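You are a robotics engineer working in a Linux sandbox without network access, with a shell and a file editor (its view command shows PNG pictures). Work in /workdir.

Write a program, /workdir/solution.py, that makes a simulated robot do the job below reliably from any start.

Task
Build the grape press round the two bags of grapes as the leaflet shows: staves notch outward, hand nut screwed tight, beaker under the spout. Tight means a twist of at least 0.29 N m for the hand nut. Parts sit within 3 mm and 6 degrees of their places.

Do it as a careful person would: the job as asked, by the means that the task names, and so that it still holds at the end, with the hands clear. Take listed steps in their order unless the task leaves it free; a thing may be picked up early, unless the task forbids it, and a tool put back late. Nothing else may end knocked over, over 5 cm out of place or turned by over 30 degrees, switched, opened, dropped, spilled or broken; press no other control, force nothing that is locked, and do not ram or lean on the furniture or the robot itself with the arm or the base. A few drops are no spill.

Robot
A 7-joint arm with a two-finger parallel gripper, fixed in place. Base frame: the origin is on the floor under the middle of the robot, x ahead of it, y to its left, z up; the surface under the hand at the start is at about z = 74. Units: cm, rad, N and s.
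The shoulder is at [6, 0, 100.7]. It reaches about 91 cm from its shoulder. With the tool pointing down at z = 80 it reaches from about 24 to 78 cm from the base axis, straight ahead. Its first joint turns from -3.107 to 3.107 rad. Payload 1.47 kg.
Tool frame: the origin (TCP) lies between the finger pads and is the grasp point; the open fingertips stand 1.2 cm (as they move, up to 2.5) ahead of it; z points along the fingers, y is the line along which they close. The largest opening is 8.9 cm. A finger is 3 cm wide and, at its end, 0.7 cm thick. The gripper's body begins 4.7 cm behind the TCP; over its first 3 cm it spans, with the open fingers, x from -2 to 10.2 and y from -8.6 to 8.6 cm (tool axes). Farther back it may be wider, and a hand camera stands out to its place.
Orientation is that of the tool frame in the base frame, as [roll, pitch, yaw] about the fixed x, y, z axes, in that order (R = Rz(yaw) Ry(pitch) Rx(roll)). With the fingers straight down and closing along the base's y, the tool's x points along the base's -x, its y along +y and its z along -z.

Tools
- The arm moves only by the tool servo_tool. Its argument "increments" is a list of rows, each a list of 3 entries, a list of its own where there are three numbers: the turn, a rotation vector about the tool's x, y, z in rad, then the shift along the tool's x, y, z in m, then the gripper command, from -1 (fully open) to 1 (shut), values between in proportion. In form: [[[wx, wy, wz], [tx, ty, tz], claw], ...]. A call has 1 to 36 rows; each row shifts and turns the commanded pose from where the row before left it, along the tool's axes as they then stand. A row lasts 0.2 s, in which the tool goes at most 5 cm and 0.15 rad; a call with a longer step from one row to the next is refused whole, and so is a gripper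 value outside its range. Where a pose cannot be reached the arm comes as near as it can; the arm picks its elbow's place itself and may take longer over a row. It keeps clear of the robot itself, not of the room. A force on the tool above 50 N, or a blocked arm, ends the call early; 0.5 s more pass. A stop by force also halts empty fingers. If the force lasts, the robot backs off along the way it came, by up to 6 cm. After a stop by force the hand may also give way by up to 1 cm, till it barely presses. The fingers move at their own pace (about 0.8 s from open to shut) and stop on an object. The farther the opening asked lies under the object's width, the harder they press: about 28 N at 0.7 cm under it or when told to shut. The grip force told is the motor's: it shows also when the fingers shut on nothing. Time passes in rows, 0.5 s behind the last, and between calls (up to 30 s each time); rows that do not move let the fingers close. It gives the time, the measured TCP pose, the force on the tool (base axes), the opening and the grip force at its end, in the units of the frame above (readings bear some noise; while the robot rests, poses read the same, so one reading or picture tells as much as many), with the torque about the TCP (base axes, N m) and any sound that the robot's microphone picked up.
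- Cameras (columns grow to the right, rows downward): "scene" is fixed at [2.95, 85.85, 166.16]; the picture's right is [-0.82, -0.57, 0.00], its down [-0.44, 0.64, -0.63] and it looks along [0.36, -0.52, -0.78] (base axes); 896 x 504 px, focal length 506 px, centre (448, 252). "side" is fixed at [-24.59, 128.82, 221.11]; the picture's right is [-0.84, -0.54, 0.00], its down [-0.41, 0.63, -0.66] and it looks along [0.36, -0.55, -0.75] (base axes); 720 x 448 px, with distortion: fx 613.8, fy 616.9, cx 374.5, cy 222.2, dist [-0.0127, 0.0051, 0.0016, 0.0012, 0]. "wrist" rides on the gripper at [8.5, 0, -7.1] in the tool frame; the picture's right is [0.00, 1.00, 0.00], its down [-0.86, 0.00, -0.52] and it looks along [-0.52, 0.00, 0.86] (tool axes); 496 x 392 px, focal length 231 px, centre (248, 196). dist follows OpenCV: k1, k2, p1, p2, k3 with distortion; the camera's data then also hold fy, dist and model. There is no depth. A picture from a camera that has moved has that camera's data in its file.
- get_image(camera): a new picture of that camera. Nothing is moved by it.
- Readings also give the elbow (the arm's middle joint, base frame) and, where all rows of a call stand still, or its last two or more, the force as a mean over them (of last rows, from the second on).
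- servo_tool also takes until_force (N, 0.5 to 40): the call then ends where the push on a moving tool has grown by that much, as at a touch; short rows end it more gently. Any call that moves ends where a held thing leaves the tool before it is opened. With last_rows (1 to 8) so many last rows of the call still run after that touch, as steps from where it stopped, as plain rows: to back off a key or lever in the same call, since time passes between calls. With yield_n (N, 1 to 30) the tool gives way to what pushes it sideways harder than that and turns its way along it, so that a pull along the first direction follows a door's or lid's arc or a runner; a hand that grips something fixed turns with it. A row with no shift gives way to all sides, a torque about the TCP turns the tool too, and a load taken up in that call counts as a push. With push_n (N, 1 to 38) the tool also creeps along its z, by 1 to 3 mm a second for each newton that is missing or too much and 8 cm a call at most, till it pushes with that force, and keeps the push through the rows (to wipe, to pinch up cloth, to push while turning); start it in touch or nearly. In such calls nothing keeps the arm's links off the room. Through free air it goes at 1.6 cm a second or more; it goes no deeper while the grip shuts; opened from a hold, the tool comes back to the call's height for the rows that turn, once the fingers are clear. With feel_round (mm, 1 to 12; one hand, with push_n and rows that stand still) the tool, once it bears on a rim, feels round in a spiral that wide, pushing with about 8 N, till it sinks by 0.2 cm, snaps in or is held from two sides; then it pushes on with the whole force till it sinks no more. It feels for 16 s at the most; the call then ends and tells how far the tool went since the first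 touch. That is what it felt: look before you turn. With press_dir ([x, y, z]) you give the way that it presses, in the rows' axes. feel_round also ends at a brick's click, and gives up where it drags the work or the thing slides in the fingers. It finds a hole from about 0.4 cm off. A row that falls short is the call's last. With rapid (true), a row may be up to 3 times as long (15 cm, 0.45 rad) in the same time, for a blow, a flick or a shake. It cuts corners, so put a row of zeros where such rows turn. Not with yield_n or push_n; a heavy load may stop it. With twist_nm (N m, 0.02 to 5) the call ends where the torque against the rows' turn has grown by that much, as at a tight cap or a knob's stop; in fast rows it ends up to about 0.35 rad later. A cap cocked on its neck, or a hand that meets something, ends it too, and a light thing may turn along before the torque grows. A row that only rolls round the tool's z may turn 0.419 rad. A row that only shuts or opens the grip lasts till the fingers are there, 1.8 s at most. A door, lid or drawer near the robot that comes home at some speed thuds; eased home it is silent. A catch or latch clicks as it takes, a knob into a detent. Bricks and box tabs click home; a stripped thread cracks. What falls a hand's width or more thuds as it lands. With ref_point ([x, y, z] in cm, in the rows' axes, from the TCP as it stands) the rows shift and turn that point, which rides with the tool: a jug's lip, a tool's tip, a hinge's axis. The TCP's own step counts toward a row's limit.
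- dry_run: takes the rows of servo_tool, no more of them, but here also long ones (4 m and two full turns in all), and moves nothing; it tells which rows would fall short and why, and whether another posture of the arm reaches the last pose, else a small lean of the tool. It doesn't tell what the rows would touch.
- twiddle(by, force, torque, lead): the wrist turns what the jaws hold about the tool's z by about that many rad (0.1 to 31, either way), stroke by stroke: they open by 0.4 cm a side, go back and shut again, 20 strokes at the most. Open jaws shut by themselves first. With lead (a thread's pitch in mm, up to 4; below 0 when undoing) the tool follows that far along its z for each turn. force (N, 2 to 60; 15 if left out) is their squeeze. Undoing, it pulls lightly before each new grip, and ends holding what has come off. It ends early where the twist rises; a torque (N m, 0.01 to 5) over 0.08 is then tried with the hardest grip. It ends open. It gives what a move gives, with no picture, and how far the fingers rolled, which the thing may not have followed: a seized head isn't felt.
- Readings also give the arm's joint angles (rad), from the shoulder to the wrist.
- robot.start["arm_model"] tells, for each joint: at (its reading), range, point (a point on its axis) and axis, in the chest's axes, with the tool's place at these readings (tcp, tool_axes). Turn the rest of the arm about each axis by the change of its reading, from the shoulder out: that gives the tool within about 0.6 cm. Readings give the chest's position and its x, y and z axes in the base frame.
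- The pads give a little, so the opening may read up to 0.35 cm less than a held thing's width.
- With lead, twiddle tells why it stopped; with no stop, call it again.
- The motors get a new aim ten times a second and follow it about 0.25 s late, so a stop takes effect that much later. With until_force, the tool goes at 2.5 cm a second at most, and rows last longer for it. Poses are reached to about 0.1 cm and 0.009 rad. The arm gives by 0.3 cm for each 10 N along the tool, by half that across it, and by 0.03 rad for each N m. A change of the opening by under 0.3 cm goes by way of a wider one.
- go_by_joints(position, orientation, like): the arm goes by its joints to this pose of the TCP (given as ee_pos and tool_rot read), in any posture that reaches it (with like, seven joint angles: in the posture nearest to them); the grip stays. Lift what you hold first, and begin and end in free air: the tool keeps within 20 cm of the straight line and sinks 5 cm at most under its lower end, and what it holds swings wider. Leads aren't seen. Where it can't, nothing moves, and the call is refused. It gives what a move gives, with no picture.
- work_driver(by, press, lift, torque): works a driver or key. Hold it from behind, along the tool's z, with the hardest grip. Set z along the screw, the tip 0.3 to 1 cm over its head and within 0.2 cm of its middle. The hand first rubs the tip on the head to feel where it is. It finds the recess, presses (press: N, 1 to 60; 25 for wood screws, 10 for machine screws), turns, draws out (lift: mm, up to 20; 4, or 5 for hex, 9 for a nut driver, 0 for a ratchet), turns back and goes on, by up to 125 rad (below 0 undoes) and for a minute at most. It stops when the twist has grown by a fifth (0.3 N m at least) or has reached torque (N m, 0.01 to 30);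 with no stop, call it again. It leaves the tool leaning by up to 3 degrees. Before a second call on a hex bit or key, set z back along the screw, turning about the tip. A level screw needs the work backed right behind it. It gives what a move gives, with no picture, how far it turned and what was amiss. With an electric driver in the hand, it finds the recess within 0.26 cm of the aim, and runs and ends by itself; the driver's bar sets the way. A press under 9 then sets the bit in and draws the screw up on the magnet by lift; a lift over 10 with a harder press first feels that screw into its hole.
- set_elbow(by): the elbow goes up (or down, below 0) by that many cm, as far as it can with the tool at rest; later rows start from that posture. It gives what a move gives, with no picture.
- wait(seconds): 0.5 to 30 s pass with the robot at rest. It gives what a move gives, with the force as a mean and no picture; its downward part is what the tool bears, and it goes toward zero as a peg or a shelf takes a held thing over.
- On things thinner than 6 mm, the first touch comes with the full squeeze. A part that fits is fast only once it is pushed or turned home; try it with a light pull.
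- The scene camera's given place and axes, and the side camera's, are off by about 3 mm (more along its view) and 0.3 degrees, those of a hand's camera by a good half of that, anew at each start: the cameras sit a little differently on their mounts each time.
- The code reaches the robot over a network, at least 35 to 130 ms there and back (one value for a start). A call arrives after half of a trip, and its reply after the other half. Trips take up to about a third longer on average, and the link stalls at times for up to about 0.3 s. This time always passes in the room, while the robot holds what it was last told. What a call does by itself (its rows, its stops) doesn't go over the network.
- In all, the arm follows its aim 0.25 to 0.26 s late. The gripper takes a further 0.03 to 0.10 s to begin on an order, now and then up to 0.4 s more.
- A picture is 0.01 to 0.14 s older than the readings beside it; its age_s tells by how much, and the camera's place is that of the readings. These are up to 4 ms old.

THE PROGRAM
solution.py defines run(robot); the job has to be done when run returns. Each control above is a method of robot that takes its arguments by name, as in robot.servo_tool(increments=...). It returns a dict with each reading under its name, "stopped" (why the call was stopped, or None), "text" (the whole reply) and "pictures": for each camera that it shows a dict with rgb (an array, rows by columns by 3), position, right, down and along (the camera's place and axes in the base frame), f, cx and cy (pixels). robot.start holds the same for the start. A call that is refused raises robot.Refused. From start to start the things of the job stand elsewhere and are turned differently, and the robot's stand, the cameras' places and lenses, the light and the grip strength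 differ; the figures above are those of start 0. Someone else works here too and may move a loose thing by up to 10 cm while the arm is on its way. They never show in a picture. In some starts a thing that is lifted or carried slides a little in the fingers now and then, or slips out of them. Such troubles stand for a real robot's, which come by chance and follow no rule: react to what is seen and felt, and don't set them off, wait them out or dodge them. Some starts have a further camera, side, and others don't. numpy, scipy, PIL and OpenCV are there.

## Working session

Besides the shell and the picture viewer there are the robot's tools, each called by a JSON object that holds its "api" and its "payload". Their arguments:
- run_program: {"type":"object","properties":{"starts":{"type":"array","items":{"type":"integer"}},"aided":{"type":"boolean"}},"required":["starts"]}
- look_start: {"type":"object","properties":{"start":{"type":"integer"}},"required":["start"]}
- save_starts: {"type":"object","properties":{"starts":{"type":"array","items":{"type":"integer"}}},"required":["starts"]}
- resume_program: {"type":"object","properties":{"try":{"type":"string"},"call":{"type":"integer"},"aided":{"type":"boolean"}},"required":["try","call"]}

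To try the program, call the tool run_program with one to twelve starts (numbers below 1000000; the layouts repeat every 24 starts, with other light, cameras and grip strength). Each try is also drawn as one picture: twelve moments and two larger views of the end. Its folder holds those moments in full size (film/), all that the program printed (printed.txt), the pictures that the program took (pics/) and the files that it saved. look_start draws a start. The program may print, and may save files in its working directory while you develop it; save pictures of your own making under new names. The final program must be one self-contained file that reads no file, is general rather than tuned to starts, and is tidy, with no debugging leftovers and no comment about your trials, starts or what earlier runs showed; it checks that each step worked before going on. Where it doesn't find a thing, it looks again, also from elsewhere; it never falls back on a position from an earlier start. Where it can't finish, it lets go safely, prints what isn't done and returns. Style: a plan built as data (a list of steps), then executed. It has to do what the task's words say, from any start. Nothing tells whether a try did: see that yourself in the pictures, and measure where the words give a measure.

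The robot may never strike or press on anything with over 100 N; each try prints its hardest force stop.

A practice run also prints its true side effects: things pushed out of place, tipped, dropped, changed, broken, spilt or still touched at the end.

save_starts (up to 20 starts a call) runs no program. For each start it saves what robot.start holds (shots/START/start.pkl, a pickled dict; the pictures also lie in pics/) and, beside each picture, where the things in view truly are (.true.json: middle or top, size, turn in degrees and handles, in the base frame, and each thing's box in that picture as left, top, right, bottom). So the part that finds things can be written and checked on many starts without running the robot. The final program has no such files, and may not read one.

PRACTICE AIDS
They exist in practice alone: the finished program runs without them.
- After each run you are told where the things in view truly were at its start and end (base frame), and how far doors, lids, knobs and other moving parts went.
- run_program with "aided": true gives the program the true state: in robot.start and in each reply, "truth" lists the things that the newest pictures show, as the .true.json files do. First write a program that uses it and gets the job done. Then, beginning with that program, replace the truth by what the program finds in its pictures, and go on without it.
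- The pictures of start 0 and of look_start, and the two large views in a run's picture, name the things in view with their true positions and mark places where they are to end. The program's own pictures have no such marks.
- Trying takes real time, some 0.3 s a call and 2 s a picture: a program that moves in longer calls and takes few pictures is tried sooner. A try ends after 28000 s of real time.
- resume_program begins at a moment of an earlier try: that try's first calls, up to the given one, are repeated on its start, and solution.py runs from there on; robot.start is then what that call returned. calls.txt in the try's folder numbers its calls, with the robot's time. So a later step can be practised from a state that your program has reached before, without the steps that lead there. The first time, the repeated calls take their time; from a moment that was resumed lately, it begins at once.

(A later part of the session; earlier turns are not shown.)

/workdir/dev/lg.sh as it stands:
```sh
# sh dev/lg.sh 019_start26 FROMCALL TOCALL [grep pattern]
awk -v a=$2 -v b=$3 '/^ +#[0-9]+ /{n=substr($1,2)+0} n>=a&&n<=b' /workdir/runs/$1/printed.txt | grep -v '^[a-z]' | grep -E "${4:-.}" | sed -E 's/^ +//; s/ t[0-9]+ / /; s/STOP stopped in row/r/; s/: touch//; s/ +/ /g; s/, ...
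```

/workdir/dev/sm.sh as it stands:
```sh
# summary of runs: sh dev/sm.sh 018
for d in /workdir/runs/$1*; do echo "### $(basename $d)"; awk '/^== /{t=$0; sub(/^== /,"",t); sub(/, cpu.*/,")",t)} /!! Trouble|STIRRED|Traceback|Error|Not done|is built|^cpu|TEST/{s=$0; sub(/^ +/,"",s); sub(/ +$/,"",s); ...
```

{"api": "run_program", "payload": {"starts": [64,65,66,67,68,69,70,71], "aided": true}}

```text
start 64: the program ran to its end; ended at 1634 s after 937 calls; force stops 0; side effects: none; picture: runs/026_start64/film.png
truly, at the start (base frame, cm): juice beaker middle [62.7, -3.8, 76.3], turned -78.0 degrees; bag of grapes middle [51.8, 12.9, 78.0], turned -29.0 degrees; half round plate middle [30.1, -13.3, 75.3], turned 162.0 degrees; press block middle [34.5, 6.9, 76.2], turned 35.0 degrees; bag of grapes middle [37.3, -6.0, 78.0], turned -176.0 degrees; half round plate middle [47.6, -5.4, 76.4], turned 85.0 degrees; press block middle [31.8, 31.0, 75.1], turned 74.0 degrees; basket stave middle [30.7, 71.8, 79.7], turned -87.0 degrees; basket stave middle [31.1, 65.6, 79.7], turned -87.0 degrees; basket stave middle [31.4, 59.4, 79.7], turned -87.0 degrees; basket stave middle [31.8, 53.2, 79.7], turned -87.0 degrees; basket stave middle [36.9, 72.1, 79.7], turned -87.0 degrees; basket stave middle [37.3, 65.9, 79.7], turned -87.0 degrees; basket stave middle [37.6, 59.8, 79.7], turned -87.0 degrees; basket stave middle [38.0, 53.6, 79.7], turned -87.0 degrees; basket hoop middle [46.4, 66.2, 75.9], turned -92.0 degrees
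truly, at the end (base frame, cm): juice beaker middle [46.5, 26.4, 77.5], turned -170.0 degrees; bag of grapes middle [49.2, 37.8, 84.1], turned -88.0 degrees; half round plate middle [43.8, 37.6, 88.3], turned 91.0 degrees; press block middle [46.6, 39.7, 90.7], turned 180.0 degrees; bag of grapes middle [43.9, 37.6, 84.1], turned 90.0 degrees; half round plate middle [49.5, 37.7, 88.3], turned -89.0 degrees; press block middle [46.6, 36.1, 90.7], turned 180.0 degrees; basket stave middle [42.7, 41.7, 85.8], turned -135.0 degrees; basket stave middle [50.3, 41.6, 85.8], turned 135.0 degrees; basket stave middle [50.4, 33.9, 85.8], turned 45.0 degrees; basket stave middle [42.7, 34.0, 85.8], turned -45.0 degrees; basket stave middle [46.5, 43.3, 85.8], turned 180.0 degrees; basket stave middle [52.0, 37.8, 85.8], turned 90.0 degrees; basket stave middle [46.5, 32.4, 85.8], turned 0.0 degrees; basket stave middle [41.1, 37.8, 85.8], turned -90.0 degrees; basket hoop middle [46.6, 37.8, 89.2], turned -90.0 degrees

start 65: the program ran to its end; ended at 1213 s after 668 calls; force stops 0; side effects: none; picture: runs/026_start65/film.png
truly, at the start (base frame, cm): juice beaker middle [42.8, -23.7, 77.4], turned -52.0 degrees; bag of grapes middle [67.6, -4.7, 78.0], turned 98.0 degrees; half round plate middle [55.4, -31.4, 75.3], turned -170.0 degrees; press block middle [59.8, -11.7, 76.2], turned 164.0 degrees; bag of grapes middle [56.8, 1.0, 76.7], turned -167.0 degrees; half round plate middle [75.6, -12.6, 75.3], turned -89.0 degrees; press block middle [50.0, -5.9, 76.2], turned 90.0 degrees; basket stave middle [46.2, 58.5, 79.7], turned -102.0 degrees; basket stave middle [44.9, 52.5, 79.7], turned -102.0 degrees; basket stave middle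 [43.7, 46.4, 79.7], turned -102.0 degrees; basket stave middle [42.4, 40.3, 79.7], turned -102.0 degrees; basket stave middle [52.3, 57.3, 79.7], turned -102.0 degrees; basket stave middle [51.0, 51.2, 79.7], turned -102.0 degrees; basket stave middle [49.7, 45.1, 79.7], turned -102.0 degrees; basket stave middle [48.5, 39.1, 79.7], turned -102.0 degrees; basket hoop middle [64.7, 55.8, 75.9], turned 165.0 degrees
truly, at the end (base frame, cm): juice beaker middle [56.6, 6.4, 77.5], turned -95.0 degrees; bag of grapes middle [59.3, 18.0, 84.1], turned -88.0 degrees; half round plate middle [53.8, 17.9, 88.3], turned 90.0 degrees; press block middle [56.5, 19.7, 90.7], turned -180.0 degrees; bag of grapes middle [53.9, 17.7, 84.1], turned 90.0 degrees; half round plate middle [59.4, 17.8, 88.3], turned -90.0 degrees; press block middle [56.6, 16.1, 90.7], turned -180.0 degrees; basket stave middle [52.6, 21.6, 85.8], turned -135.0 degrees; basket stave middle [60.4, 21.7, 85.8], turned 135.0 degrees; basket stave middle [60.4, 14.0, 85.8], turned 45.0 degrees; basket stave middle [52.7, 14.0, 85.8], turned -45.0 degrees; basket stave middle [56.5, 23.3, 85.8], turned -180.0 degrees; basket stave middle [61.9, 17.8, 85.8], turned 90.0 degrees; basket stave middle [56.5, 12.3, 85.8], turned 0.0 degrees; basket stave middle [51.0, 17.8, 85.8], turned -90.0 degrees; basket hoop middle [56.5, 17.8, 89.2], turned -90.0 degrees

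start 66: the program ran to its end; ended at 1113 s after 590 calls; force stops 0; side effects: none; picture: runs/026_start66/film.png
truly, at the start (base frame, cm): juice beaker middle [74.0, -21.5, 76.3], turned -175.0 degrees; bag of grapes middle [65.7, -8.0, 78.0], turned -90.0 degrees; half round plate middle [59.3, -4.7, 76.4], turned 77.0 degrees; press block middle [39.1, -14.1, 76.2], turned -100.0 degrees; bag of grapes middle [65.7, -20.4, 78.0], turned -90.0 degrees; half round plate middle [60.4, -31.5, 75.3], turned -167.0 degrees; press block middle [46.3, -13.2, 76.2], turned -77.0 degrees; basket stave middle [45.3, 55.3, 79.7], turned -99.0 degrees; basket stave middle [44.3, 49.2, 79.7], turned -99.0 degrees; basket stave middle [43.4, 43.1, 79.7], turned -99.0 degrees; basket stave middle [42.4, 37.0, 79.7], turned -99.0 degrees; basket stave middle [51.4, 54.4, 79.7], turned -99.0 degrees; basket stave middle [50.4, 48.3, 79.7], turned -99.0 degrees; basket stave middle [49.5, 42.1, 79.7], turned -99.0 degrees; basket stave middle [48.5, 36.0, 79.7], turned -99.0 degrees; basket hoop middle [64.3, 40.7, 75.9], turned 95.0 degrees
truly, at the end (base frame, cm): juice beaker middle [56.5, 6.4, 77.5], turned -87.0 degrees; bag of grapes middle [59.2, 17.8, 84.1], turned -91.0 degrees; half round plate middle [59.3, 17.8, 88.3], turned -90.0 degrees; press block middle [56.4, 19.6, 90.7], turned 0.0 degrees; bag of grapes middle [53.8, 17.9, 84.1], turned 91.0 degrees; half round plate middle [53.7, 17.9, 88.3], turned 90.0 degrees; press block middle [56.5, 16.0, 90.7], turned 0.0 degrees; basket stave middle [52.7, 21.6, 85.8], turned -135.0 degrees; basket stave middle [60.4, 21.7, 85.8], turned 135.0 degrees; basket stave middle [60.4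, 13.9, 85.8], turned 45.0 degrees; basket stave middle [52.7, 14.0, 85.8], turned -45.0 degrees; basket stave middle [56.5, 23.3, 85.8], turned 180.0 degrees; basket stave middle [61.9, 17.8, 85.8], turned 90.0 degrees; basket stave middle [56.5, 12.3, 85.8], turned 0.0 degrees; basket stave middle [51.1, 17.8, 85.8], turned -90.0 degrees; basket hoop middle [56.6, 17.8, 89.2], turned -90.0 degrees

start 67: the program ran to its end; ended at 1280 s after 734 calls; force stops 0; side effects: none; picture: runs/026_start67/film.png
truly, at the start (base frame, cm): juice beaker middle [36.0, -14.8, 76.3], turned 150.0 degrees; bag of grapes middle [73.7, -2.5, 76.9], turned -6.0 degrees; half round plate middle [59.7, 4.2, 76.4], turned 171.0 degrees; press block middle [40.9, 11.0, 75.1], turned -175.0 degrees; bag of grapes middle [65.0, -16.6, 78.0], turned -94.0 degrees; half round plate middle [58.4, -11.9, 76.4], turned -87.0 degrees; press block middle [46.6, -21.0, 75.1], turned -170.0 degrees; basket stave middle [40.4, 65.1, 79.7], turned -92.0 degrees; basket stave middle [40.2, 58.9, 79.7], turned -92.0 degrees; basket stave middle [40.0, 52.7, 79.7], turned -92.0 degrees; basket stave middle [39.9, 46.5, 79.7], turned -92.0 degrees; basket stave middle [46.6, 64.9, 79.7], turned -92.0 degrees; basket stave middle [46.4, 58.7, 79.7], turned -92.0 degrees; basket stave middle [46.2, 52.5, 79.7], turned -92.0 degrees; basket stave middle [46.1, 46.3, 79.7], turned -92.0 degrees; basket hoop middle [61.7, 54.7, 75.9], turned -38.0 degrees
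truly, at the end (base frame, cm): juice beaker middle [56.6, 16.4, 77.5], turned 105.0 degrees; bag of grapes middle [59.3, 27.8, 84.1], turned -91.0 degrees; half round plate middle [59.4, 27.8, 88.3], turned -90.0 degrees; press block middle [56.5, 26.2, 90.7], turned -180.0 degrees; bag of grapes middle [53.9, 27.9, 84.1], turned 91.0 degrees; half round plate middle [53.7, 27.9, 88.3], turned 90.0 degrees; press block middle [56.5, 29.7, 90.7], turned 0.0 degrees; basket stave middle [52.6, 31.7, 85.8], turned -135.0 degrees; basket stave middle [60.4, 31.7, 85.8], turned 135.0 degrees; basket stave middle [60.3, 24.0, 85.8], turned 45.0 degrees; basket stave middle [52.6, 24.0, 85.8], turned -45.0 degrees; basket stave middle [56.5, 33.3, 85.8], turned 180.0 degrees; basket stave middle [61.9, 27.8, 85.8], turned 90.0 degrees; basket stave middle [56.5, 22.4, 85.8], turned 0.0 degrees; basket stave middle [51.0, 27.8, 85.8], turned -90.0 degrees; basket hoop middle [56.5, 27.9, 89.2], turned 90.0 degrees

start 68: the program ran to its end; ended at 1141 s after 630 calls; force stops 0; side effects: none; picture: runs/026_start68/film.png
truly, at the start (base frame, cm): juice beaker middle [22.6, -53.0, 76.3], turned 135.0 degrees; bag of grapes middle [42.7, -61.6, 76.9], turned 87.0 degrees; half round plate middle [48.4, -41.4, 76.4], turned -67.0 degrees; press block middle [12.6, -41.2, 75.1], turned -21.0 degrees; bag of grapes middle [38.2, -50.0, 78.0], turned 55.0 degrees; half round plate middle [27.0, -42.0, 76.4], turned 38.0 degrees; press block middle [41.1, -32.5, 76.2], turned -29.0 degrees; basket stave middle [73.5, 15.6, 79.7], turned -140.0 degrees; basket stave middle [68.7, 11.6, 79.7], turned -140.0 degrees; basket stave middle [64.0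, 7.6, 79.7], turned -140.0 degrees; basket stave middle [59.3, 3.6, 79.7], turned -140.0 degrees; basket stave middle [77.5, 10.8, 79.7], turned -140.0 degrees; basket stave middle [72.7, 6.8, 79.7], turned -140.0 degrees; basket stave middle [68.0, 2.8, 79.7], turned -140.0 degrees; basket stave middle [63.3, -1.2, 79.7], turned -140.0 degrees; basket hoop middle [88.4, -0.9, 75.8], turned 17.0 degrees
truly, at the end (base frame, cm): juice beaker middle [51.6, -28.3, 77.5], turned 95.0 degrees; bag of grapes middle [57.7, -18.4, 84.1], turned 47.0 degrees; half round plate middle [61.6, -22.3, 88.3], turned -135.0 degrees; press block middle [61.0, -19.0, 90.7], turned 135.0 degrees; bag of grapes middle [61.6, -22.2, 84.1], turned -136.0 degrees; half round plate middle [57.6, -18.3, 88.3], turned 45.0 degrees; press block middle [58.4, -21.5, 90.7], turned 134.0 degrees; basket stave middle [59.6, -14.8, 85.8], turned -180.0 degrees; basket stave middle [65.1, -20.3, 85.8], turned 90.0 degrees; basket stave middle [59.6, -25.8, 85.8], turned 0.0 degrees; basket stave middle [54.2, -20.3, 85.8], turned -90.0 degrees; basket stave middle [63.5, -16.5, 85.8], turned 135.0 degrees; basket stave middle [63.5, -24.2, 85.8], turned 45.0 degrees; basket stave middle [55.7, -24.1, 85.8], turned -45.0 degrees; basket stave middle [55.8, -16.4, 85.8], turned -135.0 degrees; basket hoop middle [59.6, -20.3, 89.2], turned 45.0 degrees

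start 69: the program ran to its end; ended at 1672 s after 911 calls; force stops 0; side effects: none; picture: runs/026_start69/film.png
truly, at the start (base frame, cm): juice beaker middle [47.7, -28.4, 76.8], turned 168.0 degrees; bag of grapes middle [84.7, -13.6, 76.9], turned -73.0 degrees; half round plate middle [68.2, -6.9, 76.4], turned -90.0 degrees; press block middle [57.9, -3.4, 76.2], turned 103.0 degrees; bag of grapes middle [61.5, -31.4, 76.9], turned 162.0 degrees; half round plate middle [68.3, -19.3, 76.4], turned -90.0 degrees; press block middle [75.8, -20.1, 76.2], turned -142.0 degrees; basket stave middle [51.9, 55.2, 79.7], turned -91.0 degrees; basket stave middle [51.8, 49.0, 79.7], turned -91.0 degrees; basket stave middle [51.7, 42.8, 79.7], turned -91.0 degrees; basket stave middle [51.5, 36.6, 79.7], turned -91.0 degrees; basket stave middle [58.1, 55.1, 79.7], turned -91.0 degrees; basket stave middle [58.0, 48.9, 79.7], turned -91.0 degrees; basket stave middle [57.9, 42.7, 79.7], turned -91.0 degrees; basket stave middle [57.7, 36.5, 79.7], turned -91.0 degrees; basket hoop middle [73.1, 50.2, 75.9], turned -82.0 degrees
truly, at the end (base frame, cm): juice beaker middle [66.5, 6.4, 77.5], turned -152.0 degrees; bag of grapes middle [69.3, 17.9, 84.1], turned -91.0 degrees; half round plate middle [69.4, 17.9, 88.3], turned -90.0 degrees; press block middle [66.5, 16.1, 90.7], turned 180.0 degrees; bag of grapes middle [63.9, 17.9, 84.1], turned 91.0 degrees; half round plate middle [63.8, 17.9, 88.3], turned 90.0 degrees; press block middle [66.5, 19.8, 90.7], turned 0.0 degrees; basket stave middle [62.6, 21.7, 85.8], turned -135.0 degrees; basket stave middle [70.4, 21.7, 85.8], turned 135.0 degrees; basket stave middle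 [70.3, 14.0, 85.8], turned 45.0 degrees; basket stave middle [62.6, 14.0, 85.8], turned -45.0 degrees; basket stave middle [66.5, 23.3, 85.8], turned -180.0 degrees; basket stave middle [72.0, 17.8, 85.8], turned 90.0 degrees; basket stave middle [66.5, 12.4, 85.8], turned 0.0 degrees; basket stave middle [61.1, 17.8, 85.8], turned -90.0 degrees; basket hoop middle [66.6, 17.8, 89.2], turned -90.0 degrees

start 70: the program ran to its end; ended at 3707 s after 2097 calls; force stops 0; side effects: none; picture: runs/026_start70/film.png
truly, at the start (base frame, cm): juice beaker middle [28.8, -55.6, 77.4], turned -17.0 degrees; bag of grapes middle [28.9, -28.7, 78.0], turned -126.0 degrees; half round plate middle [32.9, -38.7, 76.4], turned -132.0 degrees; press block middle [31.9, -17.7, 75.1], turned 37.0 degrees; bag of grapes middle [13.0, -53.2, 77.1], turned -166.0 degrees; half round plate middle [24.6, -47.9, 76.4], turned -132.0 degrees; press block middle [43.3, -52.0, 75.1], turned 34.0 degrees; basket stave middle [65.8, 16.8, 79.7], turned -115.0 degrees; basket stave middle [63.1, 11.2, 79.7], turned -115.0 degrees; basket stave middle [60.4, 5.6, 79.7], turned -115.0 degrees; basket stave middle [57.8, 0.0, 79.7], turned -115.0 degrees; basket stave middle [71.4, 14.2, 79.7], turned -115.0 degrees; basket stave middle [68.7, 8.6, 79.7], turned -115.0 degrees; basket stave middle [66.0, 3.0, 79.7], turned -115.0 degrees; basket stave middle [63.4, -2.6, 79.7], turned -115.0 degrees; basket hoop middle [76.9, -4.0, 75.9], turned 46.0 degrees
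truly, at the end (base frame, cm): juice beaker middle [44.5, -28.0, 77.5], turned 92.0 degrees; bag of grapes middle [54.4, -22.1, 84.1], turned -136.0 degrees; half round plate middle [54.6, -22.1, 88.3], turned -135.0 degrees; press block middle [51.3, -21.3, 90.7], turned 134.0 degrees; bag of grapes middle [50.7, -18.4, 84.1], turned 43.0 degrees; half round plate middle [50.8, -18.2, 88.3], turned 41.0 degrees; press block middle [54.0, -18.8, 90.7], turned 135.0 degrees; basket stave middle [52.6, -14.8, 85.8], turned -180.0 degrees; basket stave middle [58.0, -20.3, 85.8], turned 90.0 degrees; basket stave middle [48.7, -24.1, 85.8], turned -45.0 degrees; basket stave middle [48.7, -16.4, 85.8], turned -135.0 degrees; basket stave middle [56.4, -16.5, 85.8], turned 135.0 degrees; basket stave middle [56.4, -24.1, 85.8], turned 45.0 degrees; basket stave middle [52.6, -25.7, 85.8], turned 0.0 degrees; basket stave middle [47.1, -20.3, 85.8], turned -90.0 degrees; basket hoop middle [52.6, -20.2, 89.2], turned 45.0 degrees

start 71: the program ran to its end; ended at 2827 s after 1918 calls; force stops 0; side effects: none; picture: runs/026_start71/film.png
truly, at the start (base frame, cm): juice beaker middle [29.2, -65.0, 76.3], turned -7.0 degrees; bag of grapes middle [48.9, -47.9, 78.0], turned 92.0 degrees; half round plate middle [40.0, -44.6, 76.4], turned -131.0 degrees; press block middle [36.9, -36.6, 76.2], turned -177.0 degrees; bag of grapes middle [40.2, -59.1, 78.0], turned 14.0 degrees; half round plate middle [29.8, -51.8, 76.4], turned -58.0 degrees; press block middle [10.2, -49.7, 75.1], turned -66.0 degrees; basket stave middle [76.2, 14.4, 79.7], turned -147.0 degrees; basket stave middle [71.0, 11.0, 79.7], turned -147.0 degrees;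 basket stave middle [65.7, 7.7, 79.7], turned -147.0 degrees; basket stave middle [60.5, 4.3, 79.7], turned -147.0 degrees; basket stave middle [79.5, 9.1, 79.7], turned -147.0 degrees; basket stave middle [74.3, 5.8, 79.7], turned -147.0 degrees; basket stave middle [69.1, 2.5, 79.7], turned -147.0 degrees; basket stave middle [63.8, -0.9, 79.7], turned -147.0 degrees; basket hoop middle [83.2, 0.1, 75.9], turned 34.0 degrees
truly, at the end (base frame, cm): juice beaker middle [47.9, -31.7, 77.5], turned -49.0 degrees; bag of grapes middle [58.0, -25.7, 84.1], turned -135.0 degrees; half round plate middle [40.0, -44.6, 76.4], turned -131.0 degrees; press block middle [36.9, -36.6, 76.2], turned -177.0 degrees; bag of grapes middle [54.2, -22.0, 84.1], turned 44.0 degrees; half round plate middle [29.8, -51.8, 76.4], turned -58.0 degrees; press block middle [10.2, -49.7, 75.1], turned -66.0 degrees; basket stave middle [75.9, 14.1, 79.7], turned -146.0 degrees; basket stave middle [70.7, 10.7, 79.7], turned -146.0 degrees; basket stave middle [52.2, -27.7, 85.8], turned 134.0 degrees; basket stave middle [63.1, -1.3, 81.9], turned -146.0 degrees; basket stave middle [79.3, 8.9, 79.7], turned -146.0 degrees; basket stave middle [74.2, 5.5, 79.7], turned -146.0 degrees; basket stave middle [50.6, -23.8, 85.8], turned -90.0 degrees; basket stave middle [52.2, -20.0, 85.8], turned -135.0 degrees; basket hoop middle [83.2, 0.0, 75.9], turned 35.0 degrees
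```

```bash
cd /workdir/dev; sed -i 's|/!! Trouble.STIRRED|/robot refused/{next} &|' sm.sh; sh sm.sh 026 | cut -c1-130 | head -150
```

```text
### 026_start64
  beaker under the spout /7 (call 185): the part slipped out of the fingers
    found beaker [13.85 0.10 1.64] u-1,-28 y108.5 0.7
    found bag [43.74 -9.16 1.28] u3,21 y-89.3 0.62
    found half plate [19.84 8.41 1.31] u-5,-7 y-74.1 0.65
    found hand nut [40.83 8.07 1.27] u-2,-6 y109.6 0.74
     x4
  hand nut /3 (call 931): The press is built and the hand nut is tight.
  hand nut /3 (call 931): cpu 201
### 026_start65
  washer /1 (call 574): the fingers missed the washer
  washer /2 (call 585): the washer is not where it was
    found washer [34.20 8.87 1.10] u0,0 y94.1 0.83
  hand nut /2 (call 662): The press is built and the hand nut is tight.
  hand nut /2 (call 662): cpu 171
### 026_start66
  hand nut /2 (call 585): The press is built and the hand nut is tight.
  hand nut /2 (call 585): cpu 119
### 026_start67
  bag 1 /1 (call 52): the bag does not go in
  hand nut /2 (call 727): The press is built and the hand nut is tight.
  hand nut /2 (call 727): cpu 133
### 026_start68
  hand nut /2 (call 623): The press is built and the hand nut is tight.
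  hand nut /2 (call 623): cpu 116
### 026_start69
  bag 2 /1 (call 108): the bag has moved
  bag 2 /2 (call 116): the bag is not where it was
    found bag [51.52 -11.44 0.00] u-0,0 y-108.5 0.64
  stave 4 /1 (call 257): the part slipped out of the fingers
    found stave [-25.51 -4.57 3.77] u-263,-965v y164.8 0.73
  stave 4 /2 (call 276): the stave sits askew in the fingers
  hoop /1 (call 530): the part slipped out of the fingers
    found hoop [-32.22 1.74 1.10] u-0,0 y179.4 0.75
    found block [30.86 9.77 1.10] u-0,-0 y152.3 0.8
    found washer [34.98 -13.06 1.10] u-0,0 y92.7 0.9
    found washer [25.19 -4.37 1.10] u-0,0 y90.0 0.9
     x4
  hand nut /2 (call 905): The press is built and the hand nut is tight.
  hand nut /2 (call 905): cpu 206
### 026_start70
  beaker under the spout /1 (call 0): stopped in row 5: the force on the tool changed by as much as was asked
  stave 2 /2 (call 249): the stave has moved
     x2
  half plate 1 /2 (call 1335): TEST drag half plate [0.06 2.63 12.67] u-21,-23 y-2.2
  half plate 1 /2 (call 1335): the hand cannot get at the half plate
  half plate 1 /3 (call 1341): TEST drag half plate [0.06 2.64 12.66] u-24,-26 y-2.5
  half plate 1 /3 (call 1341): the hand cannot get at the half plate
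  half plate 1 /4 (call 1349): TEST drag half plate [0.11 2.68 12.69] u-32,-31 y-2.3
  half plate 1 /4 (call 1349): the hand cannot get at the half plate
  half plate 1 /5 (call 1357): TEST drag half plate [0.02 2.65 12.69] u-13,-15 y-2.6
  half plate 1 /5 (call 1357): the hand cannot get at the half plate
  half plate 1 /6 (call 1365): TEST drag half plate [0.05 2.64 12.68] u-26,-32 y-2.2
  half plate 1 /6 (call 1365): the hand cannot get at the half plate
  half plate 1 /7 (call 1373): TEST drag half plate [0.07 2.65 12.68] u-28,-32 y-2.6
  half plate 1 /7 (call 1373): the hand cannot get at the half plate
  half plate 1 /8 (call 1381): TEST drag half plate [0.05 2.62 12.70] u-16,-28 y-2.2
  half plate 1 /8 (call 1381): the hand cannot get at the half plate
  half plate 1 /9 (call 1389): TEST drag half plate [0.07 2.62 12.66] u-24,-14 y-2.6
  half plate 1 /9 (call 1389): the hand cannot get at the half plate
  half plate 1 /10 (call 1397): TEST drag half plate [0.07 2.59 12.72] u-28,-2 y-2.9
  half plate 1 /10 (call 1397): the hand cannot get at the half plate
  half plate 1 /11 (call 1405): TEST drag half plate [0.02 2.60 12.70] u-5,3 y-2.9
  half plate 1 /11 (call 1405): the hand cannot get at the half plate
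  half plate 1 /12 (call 1413): TEST drag half plate [-0.00 2.61 12.62] u4,9 y-2.5
  half plate 1 /12 (call 1413): the hand cannot get at the half plate
  half plate 1 /13 (call 1421): TEST drag half plate [0.09 2.67 12.65] u-34,-29 y-2.2
  half plate 1 /13 (call 1421): the hand cannot get at the half plate
  half plate 2 /2 (call 1464): stopped in row 9: the force on the tool changed by as much as was asked
  half plate 2 /3 (call 1473): stopped in row 10: the force on the tool changed by as much as was asked
  half plate 2 /4 (call 1484): stopped in row 9: the force on the tool changed by as much as was asked
  half plate 2 /5 (call 1493): stopped in row 10: the force on the tool changed by as much as was asked
  block 2 /21 (call 2046): STIRRED block [1.68 0.09 15.44] u8,-1 y89.9
  block 2 /22 (call 2073): Not done: block 2, disc, washer, hand nut
  block 2 /22 (call 2073): cpu 775
### 026_start71
  bag 2 /2 (call 182): STIRRED bag [-0.10 2.67 7.19] u-7,64 y1.0
  stave 1 /2 (call 243): the stave sits askew in the fingers
     x2
  stave 1 /4 (call 280): the stave does not go in
     x3
  stave 1 /7 (call 401): STIRRED stave [-23.03 -16.56 1.11] u0,0 y-12.5
  stave 1 /7 (call 401): the stave has moved
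     x2
  stave 1 /9 (call 442): the stave is not where it was
    found stave [-21.75 -10.26 0.80] u14,-33 y-13.1 0.46
  stave 2 /1 (call 515): the stave has moved
     x2
  stave 2 /3 (call 530): the stave is not where it was
    found stave [-23.04 -16.84 0.98] u22,22 y-9.5 0.49
  stave 2 /4 (call 534): STIRRED stave [-27.74 -9.16 1.11] u0,0 y-12.5
  stave 2 /4 (call 534): STIRRED stave [-35.14 -13.87 1.11] u0,0 y-12.5
  stave 2 /4 (call 534): the stave has moved
     x2
  stave 2 /6 (call 572): the stave is not where it was
    found stave [-35.79 -16.52 1.65] u65,264 y-12.8 0.47
  stave 2 /7 (call 577): the stave has moved
  stave 3 /1 (call 646): the stave sits askew in the fingers
  stave 3 /2 (call 665): the stave does not go in
  stave 3 /3 (call 681): the part slipped out of the fingers
  stave 3 /4 (call 698): STIRRED stave [3.51 -4.10 7.09] u46,32 y44.8
    found stave [-14.73 -17.77 0.22] u979,-202 y78.4 0.61
  stave 3 /4 (call 698): TEST drag stave [-5.84 -19.64 0.46] u-979,204v y-101.9
  stave 2 /10 (call 727): STIRRED stave [0.14 -5.33 7.22] u-6,-20 y-0.2
    found stave [-9.48 -17.47 0.46] u-978,208v y-102.0 0.55
  stave 2 /11 (call 837): the stave has moved
  stave 3 /5 (call 954): TEST drag stave [-9.48 -17.52 0.32] u-978,209v y-102.0
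    found stave [-14.70 -16.83 0.27] u980,-199 y78.5 0.56
  stave 3 /6 (call 968): TEST drag stave [-14.78 -16.95 0.27] u980,-200 y-101.6
    found stave [-14.05 -13.08 0.46] u979,-202v y78.3 0.53
  stave 3 /7 (call 1000): TEST drag stave [-5.22 -14.87 0.46] u-978,209v y-102.2
    found stave [-12.68 -13.91 0.23] u980,-197 y78.7 0.61
  stave 3 /9 (call 1076): the stave has moved
     x2
  stave 3 /11 (call 1092): the stave is not where it was
    found stave [-23.92 -17.71 1.01] u118,127 y-26.5 0.42
  stave 3 /12 (call 1097): the stave sits askew in the fingers
  stave 3 /13 (call 1141): the stave does not go in
     x14
  stave 3 /22 (call 1639): Not done: stave 3, stave 4, stave 5, stave 6, stave 7, stave 8, hoop, half plate 1, half plate 2, block
  stave 3 /22 (call 1639): cpu 689
```

```bash
cd /workdir/dev; sh lg.sh 026_start71 20 300 '==|examine|held|grip|put|Troub|STIRR' | cut -c1-150 | head -90
```

```text
examine beaker: [48.22 10.58 0.01] u0,0 y138.8 trust 0.62 lead 10 moved [0.47 0.07] each [0.37 0.85]
grip beaker w 5.2 [48.22 10.58 3.70] u-0,-0v y63.8 tip [0. 0. 1.4] cost 0.47 way [[0.0, 0.0, 4.0]]
held: change [-0.014, -0.004, -0.044, -0.002, -0.005, -0.0] 0.4452523240274414 [48.18 10.58 8.52] u1,8 y55.9
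put beaker [11.35 -0.00 1.10] u-0,-0 y0.0
held: change [-0.003, -0.004, -0.005, -0.002, -0.004, 0.0] 0.3928553792390919 [13.95 -0.07 9.16] u7,0 y15.3
held: change [-0.007, 0.0, -0.085, -0.004, -0.019, 0.0] 0.527777905178156 [11.29 -0.02 2.12] u18,6 y14.9
== beaker under the spout /2 (call 47)
examine beaker: [11.08 0.14 1.11] u0,0 y21.1 trust 0.58 lead 10 moved [0.38 0.11] each [0.59 0.53]
grip beaker w 5.2 [11.08 0.14 4.80] u-0,-0v y21.1 tip [0. 0. 1.4] cost 0.47 way [[-1.8, -1.8, 8.0], [-1.8, -1.8, 0.8], [0.0, 0.0, 0.7]]
held: change [0.016, -0.003, 0.011, 0.0, -0.015, -0.0] 0.3791116609510265 [13.77 0.14 9.07] u11,8 y23.1
put beaker [11.35 -0.00 1.10] u-0,-0 y0.0
held: change [-0.001, -0.005, -0.011, -0.0, -0.003, -0.0] 0.39979763640442467 [13.98 -0.01 9.12] u-1,-1 y14.9
held: change [0.011, -0.011, 0.086, 0.0, 0.018, -0.0] 0.600115409792348 [11.38 0.02 1.81] u-18,-5 y15.1
== beaker under the spout /3 (call 71)
examine beaker: [11.26 0.06 1.11] u0,0 y19.7 trust 0.59 lead 10 moved [0.15 0.08] each [0.61 0.52]
== bag 1 /1 (call 75)
examine bag: [22.00 12.30 0.90] u-29,-40 y-134.4 trust 0.67 lead 10 moved [0.36 0.07] each [0.69 0.62]
grip bag w 3.8 [19.85 10.05 6.40] u209,223v y45.5 tip [2.21 0. 3.29] cost 1.97 way [[0.0, 0.0, 4.0]]
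held: change [0.05, -0.006, 0.025, -0.0, 0.009, -0.006] 0.48672070206935847 [22.08 12.47 8.79] u-41,-51 y-133.6
put bag [0.00 2.67 7.20] u-0,-0 y0.0
held: change [-0.029, 0.004, 0.019, 0.0, -0.018, 0.005] 0.405635360738197 [0.12 4.16 13.11] u-17,-0 y-0.3
held: change [0.017, 0.006, -0.033, 0.001, 0.001, 0.001] 0.3820349481541606 [-0.03 2.66 9.82] u-1,0 y0.1
== bag 1 /2 (call 99)
examine bag: [0.11 2.70 7.03] u18,39 y1.4 trust 0.60 lead 10 moved [0.1 0.04] each [0.7 0.42]
grip bag w 3.8 [3.05 2.99 12.61] u-276,-44v y-179.1 tip [2.21 0. 3.29] cost 1.97 way [[1.1, -1.1, 6.0], [0.7, -0.7, 2.8], [0.0, 0.0, 2.6]]
held: change [0.03, -0.0, 0.08, -0.0, -0.004, 0.001] 0.4670759102670885 [0.19 4.18 12.99] u-31,20 y2.8
put bag [0.00 2.67 7.20] u-0,-0 y0.0
held: change [0.012, -0.001, 0.051, 0.0, -0.006, -0.002] 0.4663748491465848 [-0.01 4.15 13.05] u-6,-0 y0.1
held: change [0.034, 0.001, 0.035, 0.001, -0.0, 0.0] 0.5100339582183617 [-0.06 2.72 9.77] u-2,-4 y0.2
== bag 1 /3 (call 125)
examine bag: [0.18 2.78 7.00] u-22,13 y2.6 trust 0.62 lead 10 moved [0.14 0.05] each [0.72 0.44]
grip bag w 3.8 [2.89 2.98 12.71] u-237,-24v y-177.7 tip [2.21 0. 3.29] cost 1.97 way [[1.1, -1.1, 6.0], [0.7, -0.7, 2.8], [0.0, 0.0, 2.6]]
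held: change [-0.012, -0.001, 0.018, 0.0, -0.007, -0.002] 0.47455248188644217 [0.30 4.28 12.88] u-46,3 y2.2
put bag [0.00 2.67 7.20] u-0,-0 y0.0
held: change [-0.011, -0.001, 0.025, 0.001, -0.006, -0.002] 0.47203293884533776 [0.01 4.09 13.10] u-10,0 y0.4
held: change [0.041, 0.0, 0.034, -0.001, 0.014, 0.004] 0.44927802258535343 [-0.16 2.70 9.90] u15,1 y-0.3
== bag 1 /4 (call 151)
examine bag: [-0.10 2.67 7.19] u-7,64 y1.0 trust 0.64 lead 10 moved [0.23 0.07] each [0.56 0.7 ]
== bag 2 /1 (call 156)
examine bag: [36.06 14.12 0.89] u23,-59 y148.4 trust 0.59 lead 10 moved [0.43 0.06] each [0.61 0.55]
grip bag w 3.8 [38.61 12.30 6.38] u-243,192v y149.0 tip [-2.21 0. 3.29] cost 2.00 way [[0.0, 0.0, 4.0]]
held: change [0.002, -0.006, 0.028, 0.001, -0.011, -0.007] 0.20547542606862476 [36.14 14.08 8.58] u1,-59 y149.1
put bag [0.00 -2.67 7.20] u-0,-0 y180.0
held: change [-0.065, -0.0, -0.038, -0.001, 0.01, 0.004] 0.47995722092215176 [0.00 -4.14 13.23] u12,0 y179.8
held: change [-0.016, -0.003, 0.014, -0.002, 0.007, -0.002] 0.41437908535305173 [-0.04 -2.61 9.73] u5,-5 y179.9
== bag 2 /2 (call 182)
examine bag: [-0.09 -2.43 7.09] u39,-55 y179.0 trust 0.60 lead 10 moved [0.27 0.06] each [0.72 0.45]
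STIRRED bag [-0.10 2.67 7.19] u-7,64 y1.0
== bag 1 /5 (call 186)
examine bag: [0.08 2.61 7.13] u-29,67 y1.5 trust 0.64 lead 10 moved [0.2 0.02] each [0.68 0.56]
== stave 1 /1 (call 194)
examine stave: [-21.32 -10.72 0.62] u-4,5 y-12.6 trust 0.49 lead 10 moved [0.65 0.01] each [0.68 0.24]
grip stave w 0.9 [-22.11 -10.51 8.80] u256,-61v y167.4 tip [-0.13 0. 5.79] cost 0.43 way [[0.0, 0.0, 4.5], [0.0, 0.0, 2.7]]
held: change [-0.006, -0.016, -0.006, 0.015, -0.005, -0.009] 0.46867297250782297 [-21.32 -10.84 8.52] u-0,22 y-12.0
put stave [0.00 -5.45 7.20] u-0,-0 y0.0
held: change [0.008, -0.013, 0.005, 0.007, 0.009, -0.005] 0.47104094457606255 [-0.13 -5.42 17.64] u10,6 y-0.1
held: change [0.0, -0.001, -0.002, -0.001, 0.002, 0.001] 0.4940851113304782 [-0.04 -5.43 9.83] u6,-1 y-0.1
held: change [0.003, 0.001, 0.009, 0.002, 0.002, -0.002] 0.1313742207586709 [-0.00 -5.53 8.99] u5,-4 y-0.1
held: change [-0.004, 0.001, -0.006, 0.001, -0.002, -0.0] 0.45628089258065907 [0.10 -5.49 9.59] u-6,3 y-0.0
held: change [0.064, -0.004, 0.205, 0.002, 0.031, -0.002] 0.5049618113617272 [-0.06 -5.37 9.38] u31,2 y0.1
held: change [0.012, 0.002, -0.005, -0.003, -0.003, 0.002] 0.5472634259822748 [-0.06 -5.42 9.58] u-9,-5 y0.1
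held: change [-0.011, -0.001, 0.002, 0.001, 0.004, -0.001] 0.5687950812714144 [0.04 -5.39 9.53] u-0,5 y0.1
held: change [0.002, -0.003, 0.003, 0.002, -0.002, -0.002] 0.5687365312950714 [0.01 -5.60 9.56] u-5,5 y0.1
== stave 1 /2 (call 243)
examine stave: [0.21 -5.38 6.84] u-18,11 y0.4 trust 0.57 lead 10 moved [1.16 0.02] each [0.6 0.47]
grip stave w 0.9 [1.88 -5.27 15.66] u-241,-13v y-179.7 tip [1.18 0. 6.39] cost 1.48 way [[0.0, 0.0, 9.5], [0.0, 0.0, 1.5]]
held: change [-0.239, 0.008, 0.968, 0.0, 0.191, 0.003] 0.29081399189838425 [-0.87 -5.18 15.71] u167,-10 y-0.3
put stave [0.00 -5.45 7.20] u-0,-0 y0.0
held: change [-0.0, 0.015, -0.004, 0.009, 0.004, 0.003] 0.22470830874669714 [-0.06 -5.51 17.73] u9,9 y-0.2
held: change [-0.002, 0.021, -0.002, -0.009, -0.002, 0.002] 0.2935328184675791 [-0.03 -5.36 17.75] u3,-6 y-0.3
held: change [0.004, 0.009, -0.005, -0.005, 0.003, 0.003] 0.28644902943571676 [-0.00 -5.36 17.72] u-0,-6 y-0.0
held: change [-0.113, -0.03, 0.42, 0.0, 0.238, -0.001] 0.42098843601871205 [-1.91 -5.50 17.83] u240,4 y-0.0
!! Trouble the stave sits askew in the fingers
== stave 1 /3 (call 264)
held: change [0.017, 0.014, 0.004, 0.002, -0.009, 0.002] 0.4454361294193234 [-1.85 -5.49 17.80] u231,6 y-0.1
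put stave [-21.69 -10.51 1.11] u0,0 y-12.5
held: change [0.7, -0.018, -1.19, 0.006, -0.405, -0.006] 0.31887497019696637 [-19.04 -11.18 6.98] u-384,90 y-12.3
held: change [-0.109, 0.001, 0.253, -0.001, 0.064, -0.0] 0.32524437305992976 [-22.06 -10.42 5.43] u60,-14 y-12.7
held: change [0.006, 0.002, 0.118, 0.008, 0.07, -0.004] 0.35488490780630616 [-22.19 -10.51 5.57] u69,-6 y-12.3
held: change [-0.046, 0.006, 0.293, 0.006, 0.08, -0.0] 0.36474115183232425 [-22.28 -10.47 5.47] u83,-9 y-12.3
!! Trouble the stave sits askew in the fingers
== stave 1 /4 (call 280)
held: change [-0.003, 0.006, 0.001, 0.005, -0.0, 0.001] 0.3724107089537333 [-22.28 -10.50 5.47] u84,-5 y-12.4
put stave [-21.69 -10.51 1.11] u0,0 y-12.5
held: change [-0.208, -0.007, -0.703, 0.0, 0.362, 0.001] 0.5530048374237294 [-24.21 -10.00 7.27] u347,-74 y-11.9
held: change [0.014, 0.003, 0.024, 0.01, 0.004, -0.006] 0.28250781210047254 [-21.89 -10.62 5.72] u13,10 y-12.1
held: change [0.022, 0.003, 0.088, 0.001, -0.58, 0.002] 0.3773711296572276 [-17.50 -11.46 4.16] u-534,124 y-14.1
!! Trouble the stave does not go in
== stave 1 /5 (call 291)
held: change [-0.002, 0.001, 0.001, -0.0, 0.0, 0.001] 0.40793619184226104 [-17.58 -11.46 5.93] u-527,130 y-13.3
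```

```bash
cd /workdir/dev; sh lg.sh 026_start70 20 260 '==|examine|grip|put|Troub|STIRR|STOP' | cut -c1-130 | head -70
```

```text
examine beaker: [41.97 8.38 0.86] u-50,-37 y135.8 trust 0.73 lead 10 moved [0.37 0.09] each [0.84 0.6 ]
grip beaker w 5.2 [41.78 8.25 4.54] u50,37v y30.8 tip [0. 0. 1.4] cost 0.47 way [[0.0, 0.0, 4.0]]
put beaker [11.35 -0.00 1.10] u0,-0 y0.0
#41 servo6 u6 L[13.00 0.15 1.84] u-1,-3 y14.6 F[-0.3 -1.4 -0.3] o5.05 r 5 
!! Trouble stopped in row 5: the force on the tool changed by as much as was asked
== beaker under the spout /2 (call 41)
put beaker [12.00 16.00 0.03] u0,-0 y171.9
examine beaker: [11.99 16.21 -0.20] u-5,7 y130.5 trust 0.79 lead 10 moved [0.07 0.07] each [0.82 0.75]
grip beaker w 5.2 [12.22 15.94 3.49] u5,-7v y130.5 tip [0.38 0. 1.4 ] cost 0.62 way [[0.0, 0.0, 4.0]]
put beaker [11.35 -0.00 1.10] u0,-0 y0.0
#76 servo10 u8 L[11.30 -0.17 1.11] u-4,-0 y-30.2 F[-0.5 0.6 1.1] o4.99 r 9 
== beaker under the spout /3 (call 79)
examine beaker: [11.31 -0.13 1.02] u10,20 y-26.0 trust 0.67 lead 10 moved [0.1 0.08] each [0.56 0.74]
== bag 1 /1 (call 85)
examine bag: [22.83 -10.50 0.92] u3,-1 y8.4 trust 0.81 lead 10 moved [0.33 0.01] each [0.85 0.75]
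grip bag w 3.8 [25.65 -10.10 6.56] u-259,-37v y8.4 tip [2.21 0. 3.29] cost 1.97 way [[0.0, 0.0, 4.0]]
put bag [0.00 2.67 7.20] u0,-0 y0.0
#107 servo22 u8 L[0.11 2.73 7.06] u11,-5 y-0.1 F[ 0.2 -1.6 0.9] o3.65 r 22 
== bag 1 /2 (call 110)
examine bag: [0.10 2.60 7.16] u-89,-0 y1.3 trust 0.60 lead 10 moved [0.17 0.1 ] each [0.68 0.48]
grip bag w 3.8 [-3.23 2.53 12.53] u344,6v y-178.7 tip [-2.21 0. 3.29] cost 2.00 way [[1.1, -1.1, 6.0], [0.7, -0.7, 2.8], [0.0, -0.
put bag [0.00 2.67 7.20] u0,-0 y0.0
#134 servo22 u8 L[-0.02 2.68 7.05] u-4,3 y0.3 F[-0.1 -0.1 1. ] o3.68 r 22 
== bag 1 /3 (call 137)
examine bag: [0.30 2.82 6.84] u-39,-38 y1.5 trust 0.71 lead 10 moved [0.41 0.06] each [0.74 0.65]
grip bag w 3.8 [2.92 2.67 12.60] u-221,30v y-178.0 tip [2.21 0. 3.29] cost 1.97 way [[1.1, -1.1, 6.0], [0.7, -0.7, 2.8], [0.0, -0.
put bag [0.00 2.67 7.20] u0,-0 y0.0
#159 servo22 u8 L[0.09 2.65 8.20] u5,2 y0.4 F[-2.1 -0.4 -0.7] o3.63 r 14 
== bag 1 /4 (call 162)
examine bag: [0.04 2.59 7.04] u-14,4 y-0.2 trust 0.65 lead 10 moved [1.16 0.02] each [0.7 0.58]
== bag 2 /1 (call 166)
examine bag: [50.92 -4.80 -0.14] u154,61 y-31.3 trust 0.70 lead 10 moved [0.79 0.17] each [0.63 0.75]
grip bag w 3.8 [49.38 -2.98 5.72] u71,-193v y-29.3 tip [-2.21 0. 3.29] cost 2.00 way [[0.0, 0.0, 4.0]]
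put bag [0.00 -2.67 7.20] u0,-0 y180.0
#189 servo22 u8 L[0.09 -2.50 7.31] u2,-8 y179.5 F[0.2 0.2 0. ] o3.69 r 20 
== bag 2 /2 (call 192)
examine bag: [0.21 -2.52 7.13] u-22,8 y179.1 trust 0.70 lead 10 moved [0.22 0.03] each [0.59 0.82]
== stave 1 /1 (call 196)
examine stave: [-18.14 -10.60 0.99] u4,-1 y18.5 trust 0.51 lead 9 moved [0.23 0.04] each [0.63 0.37]
grip stave w 0.9 [-18.84 -10.85 9.17] u241,83v y-161.5 tip [-0.13 0. 5.79] cost 0.43 way [[0.0, 0.0, 4.5], [0.0, 0.0, 2.7]]
put stave [0.00 -5.45 7.20] u0,-0 y0.0
== stave 1 /2 (call 220)
examine stave: [0.05 -5.44 7.15] u2,-8 y0.0 trust 0.61 lead 9 moved [1.06 0.01] each [0.75 0.36]
== stave 2 /1 (call 224)
examine stave: [-20.09 -4.65 0.90] u-4,-2 y19.2 trust 0.71 lead 10 moved [0.29 0.01] each [0.7 0.68]
grip stave w 0.9 [-19.39 -4.41 9.09] u-241,-83v y19.2 tip [0.13 0. 5.79] cost 0.43 way [[0.0, 0.0, 4.5], [0.0, 0.0, 2.7]]
put stave [3.85 -3.85 7.20] u0,-0 y45.0
== stave 2 /2 (call 249)
examine stave: [4.03 -3.67 6.65] u-11,15 y44.7 trust 0.59 lead 10 moved [1.37 0.02] each [0.66 0.47]
grip stave w 0.6 [4.16 -3.06 16.85] u-174,-196v y44.4 tip [-0.14 0.15 7.84] cost 2.54 way [[0.0, -0.0, 9.5], [0.0, -0.0, 1.5]]
!! Trouble the stave has moved
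== stave 2 /3 (call 256)
examine stave: [4.06 -3.71 6.64] u-8,23 y43.9 trust 0.60 lead 10 moved [0.05 0.02] each [0.71 0.43]
grip stave w 0.6 [4.80 -2.48 16.53] u8,-23v y-136.1 tip [1.29 0.15 7.45] cost 2.88 way [[0.0, -0.0, 9.5], [0.0, -0.0, 1.5]]
```

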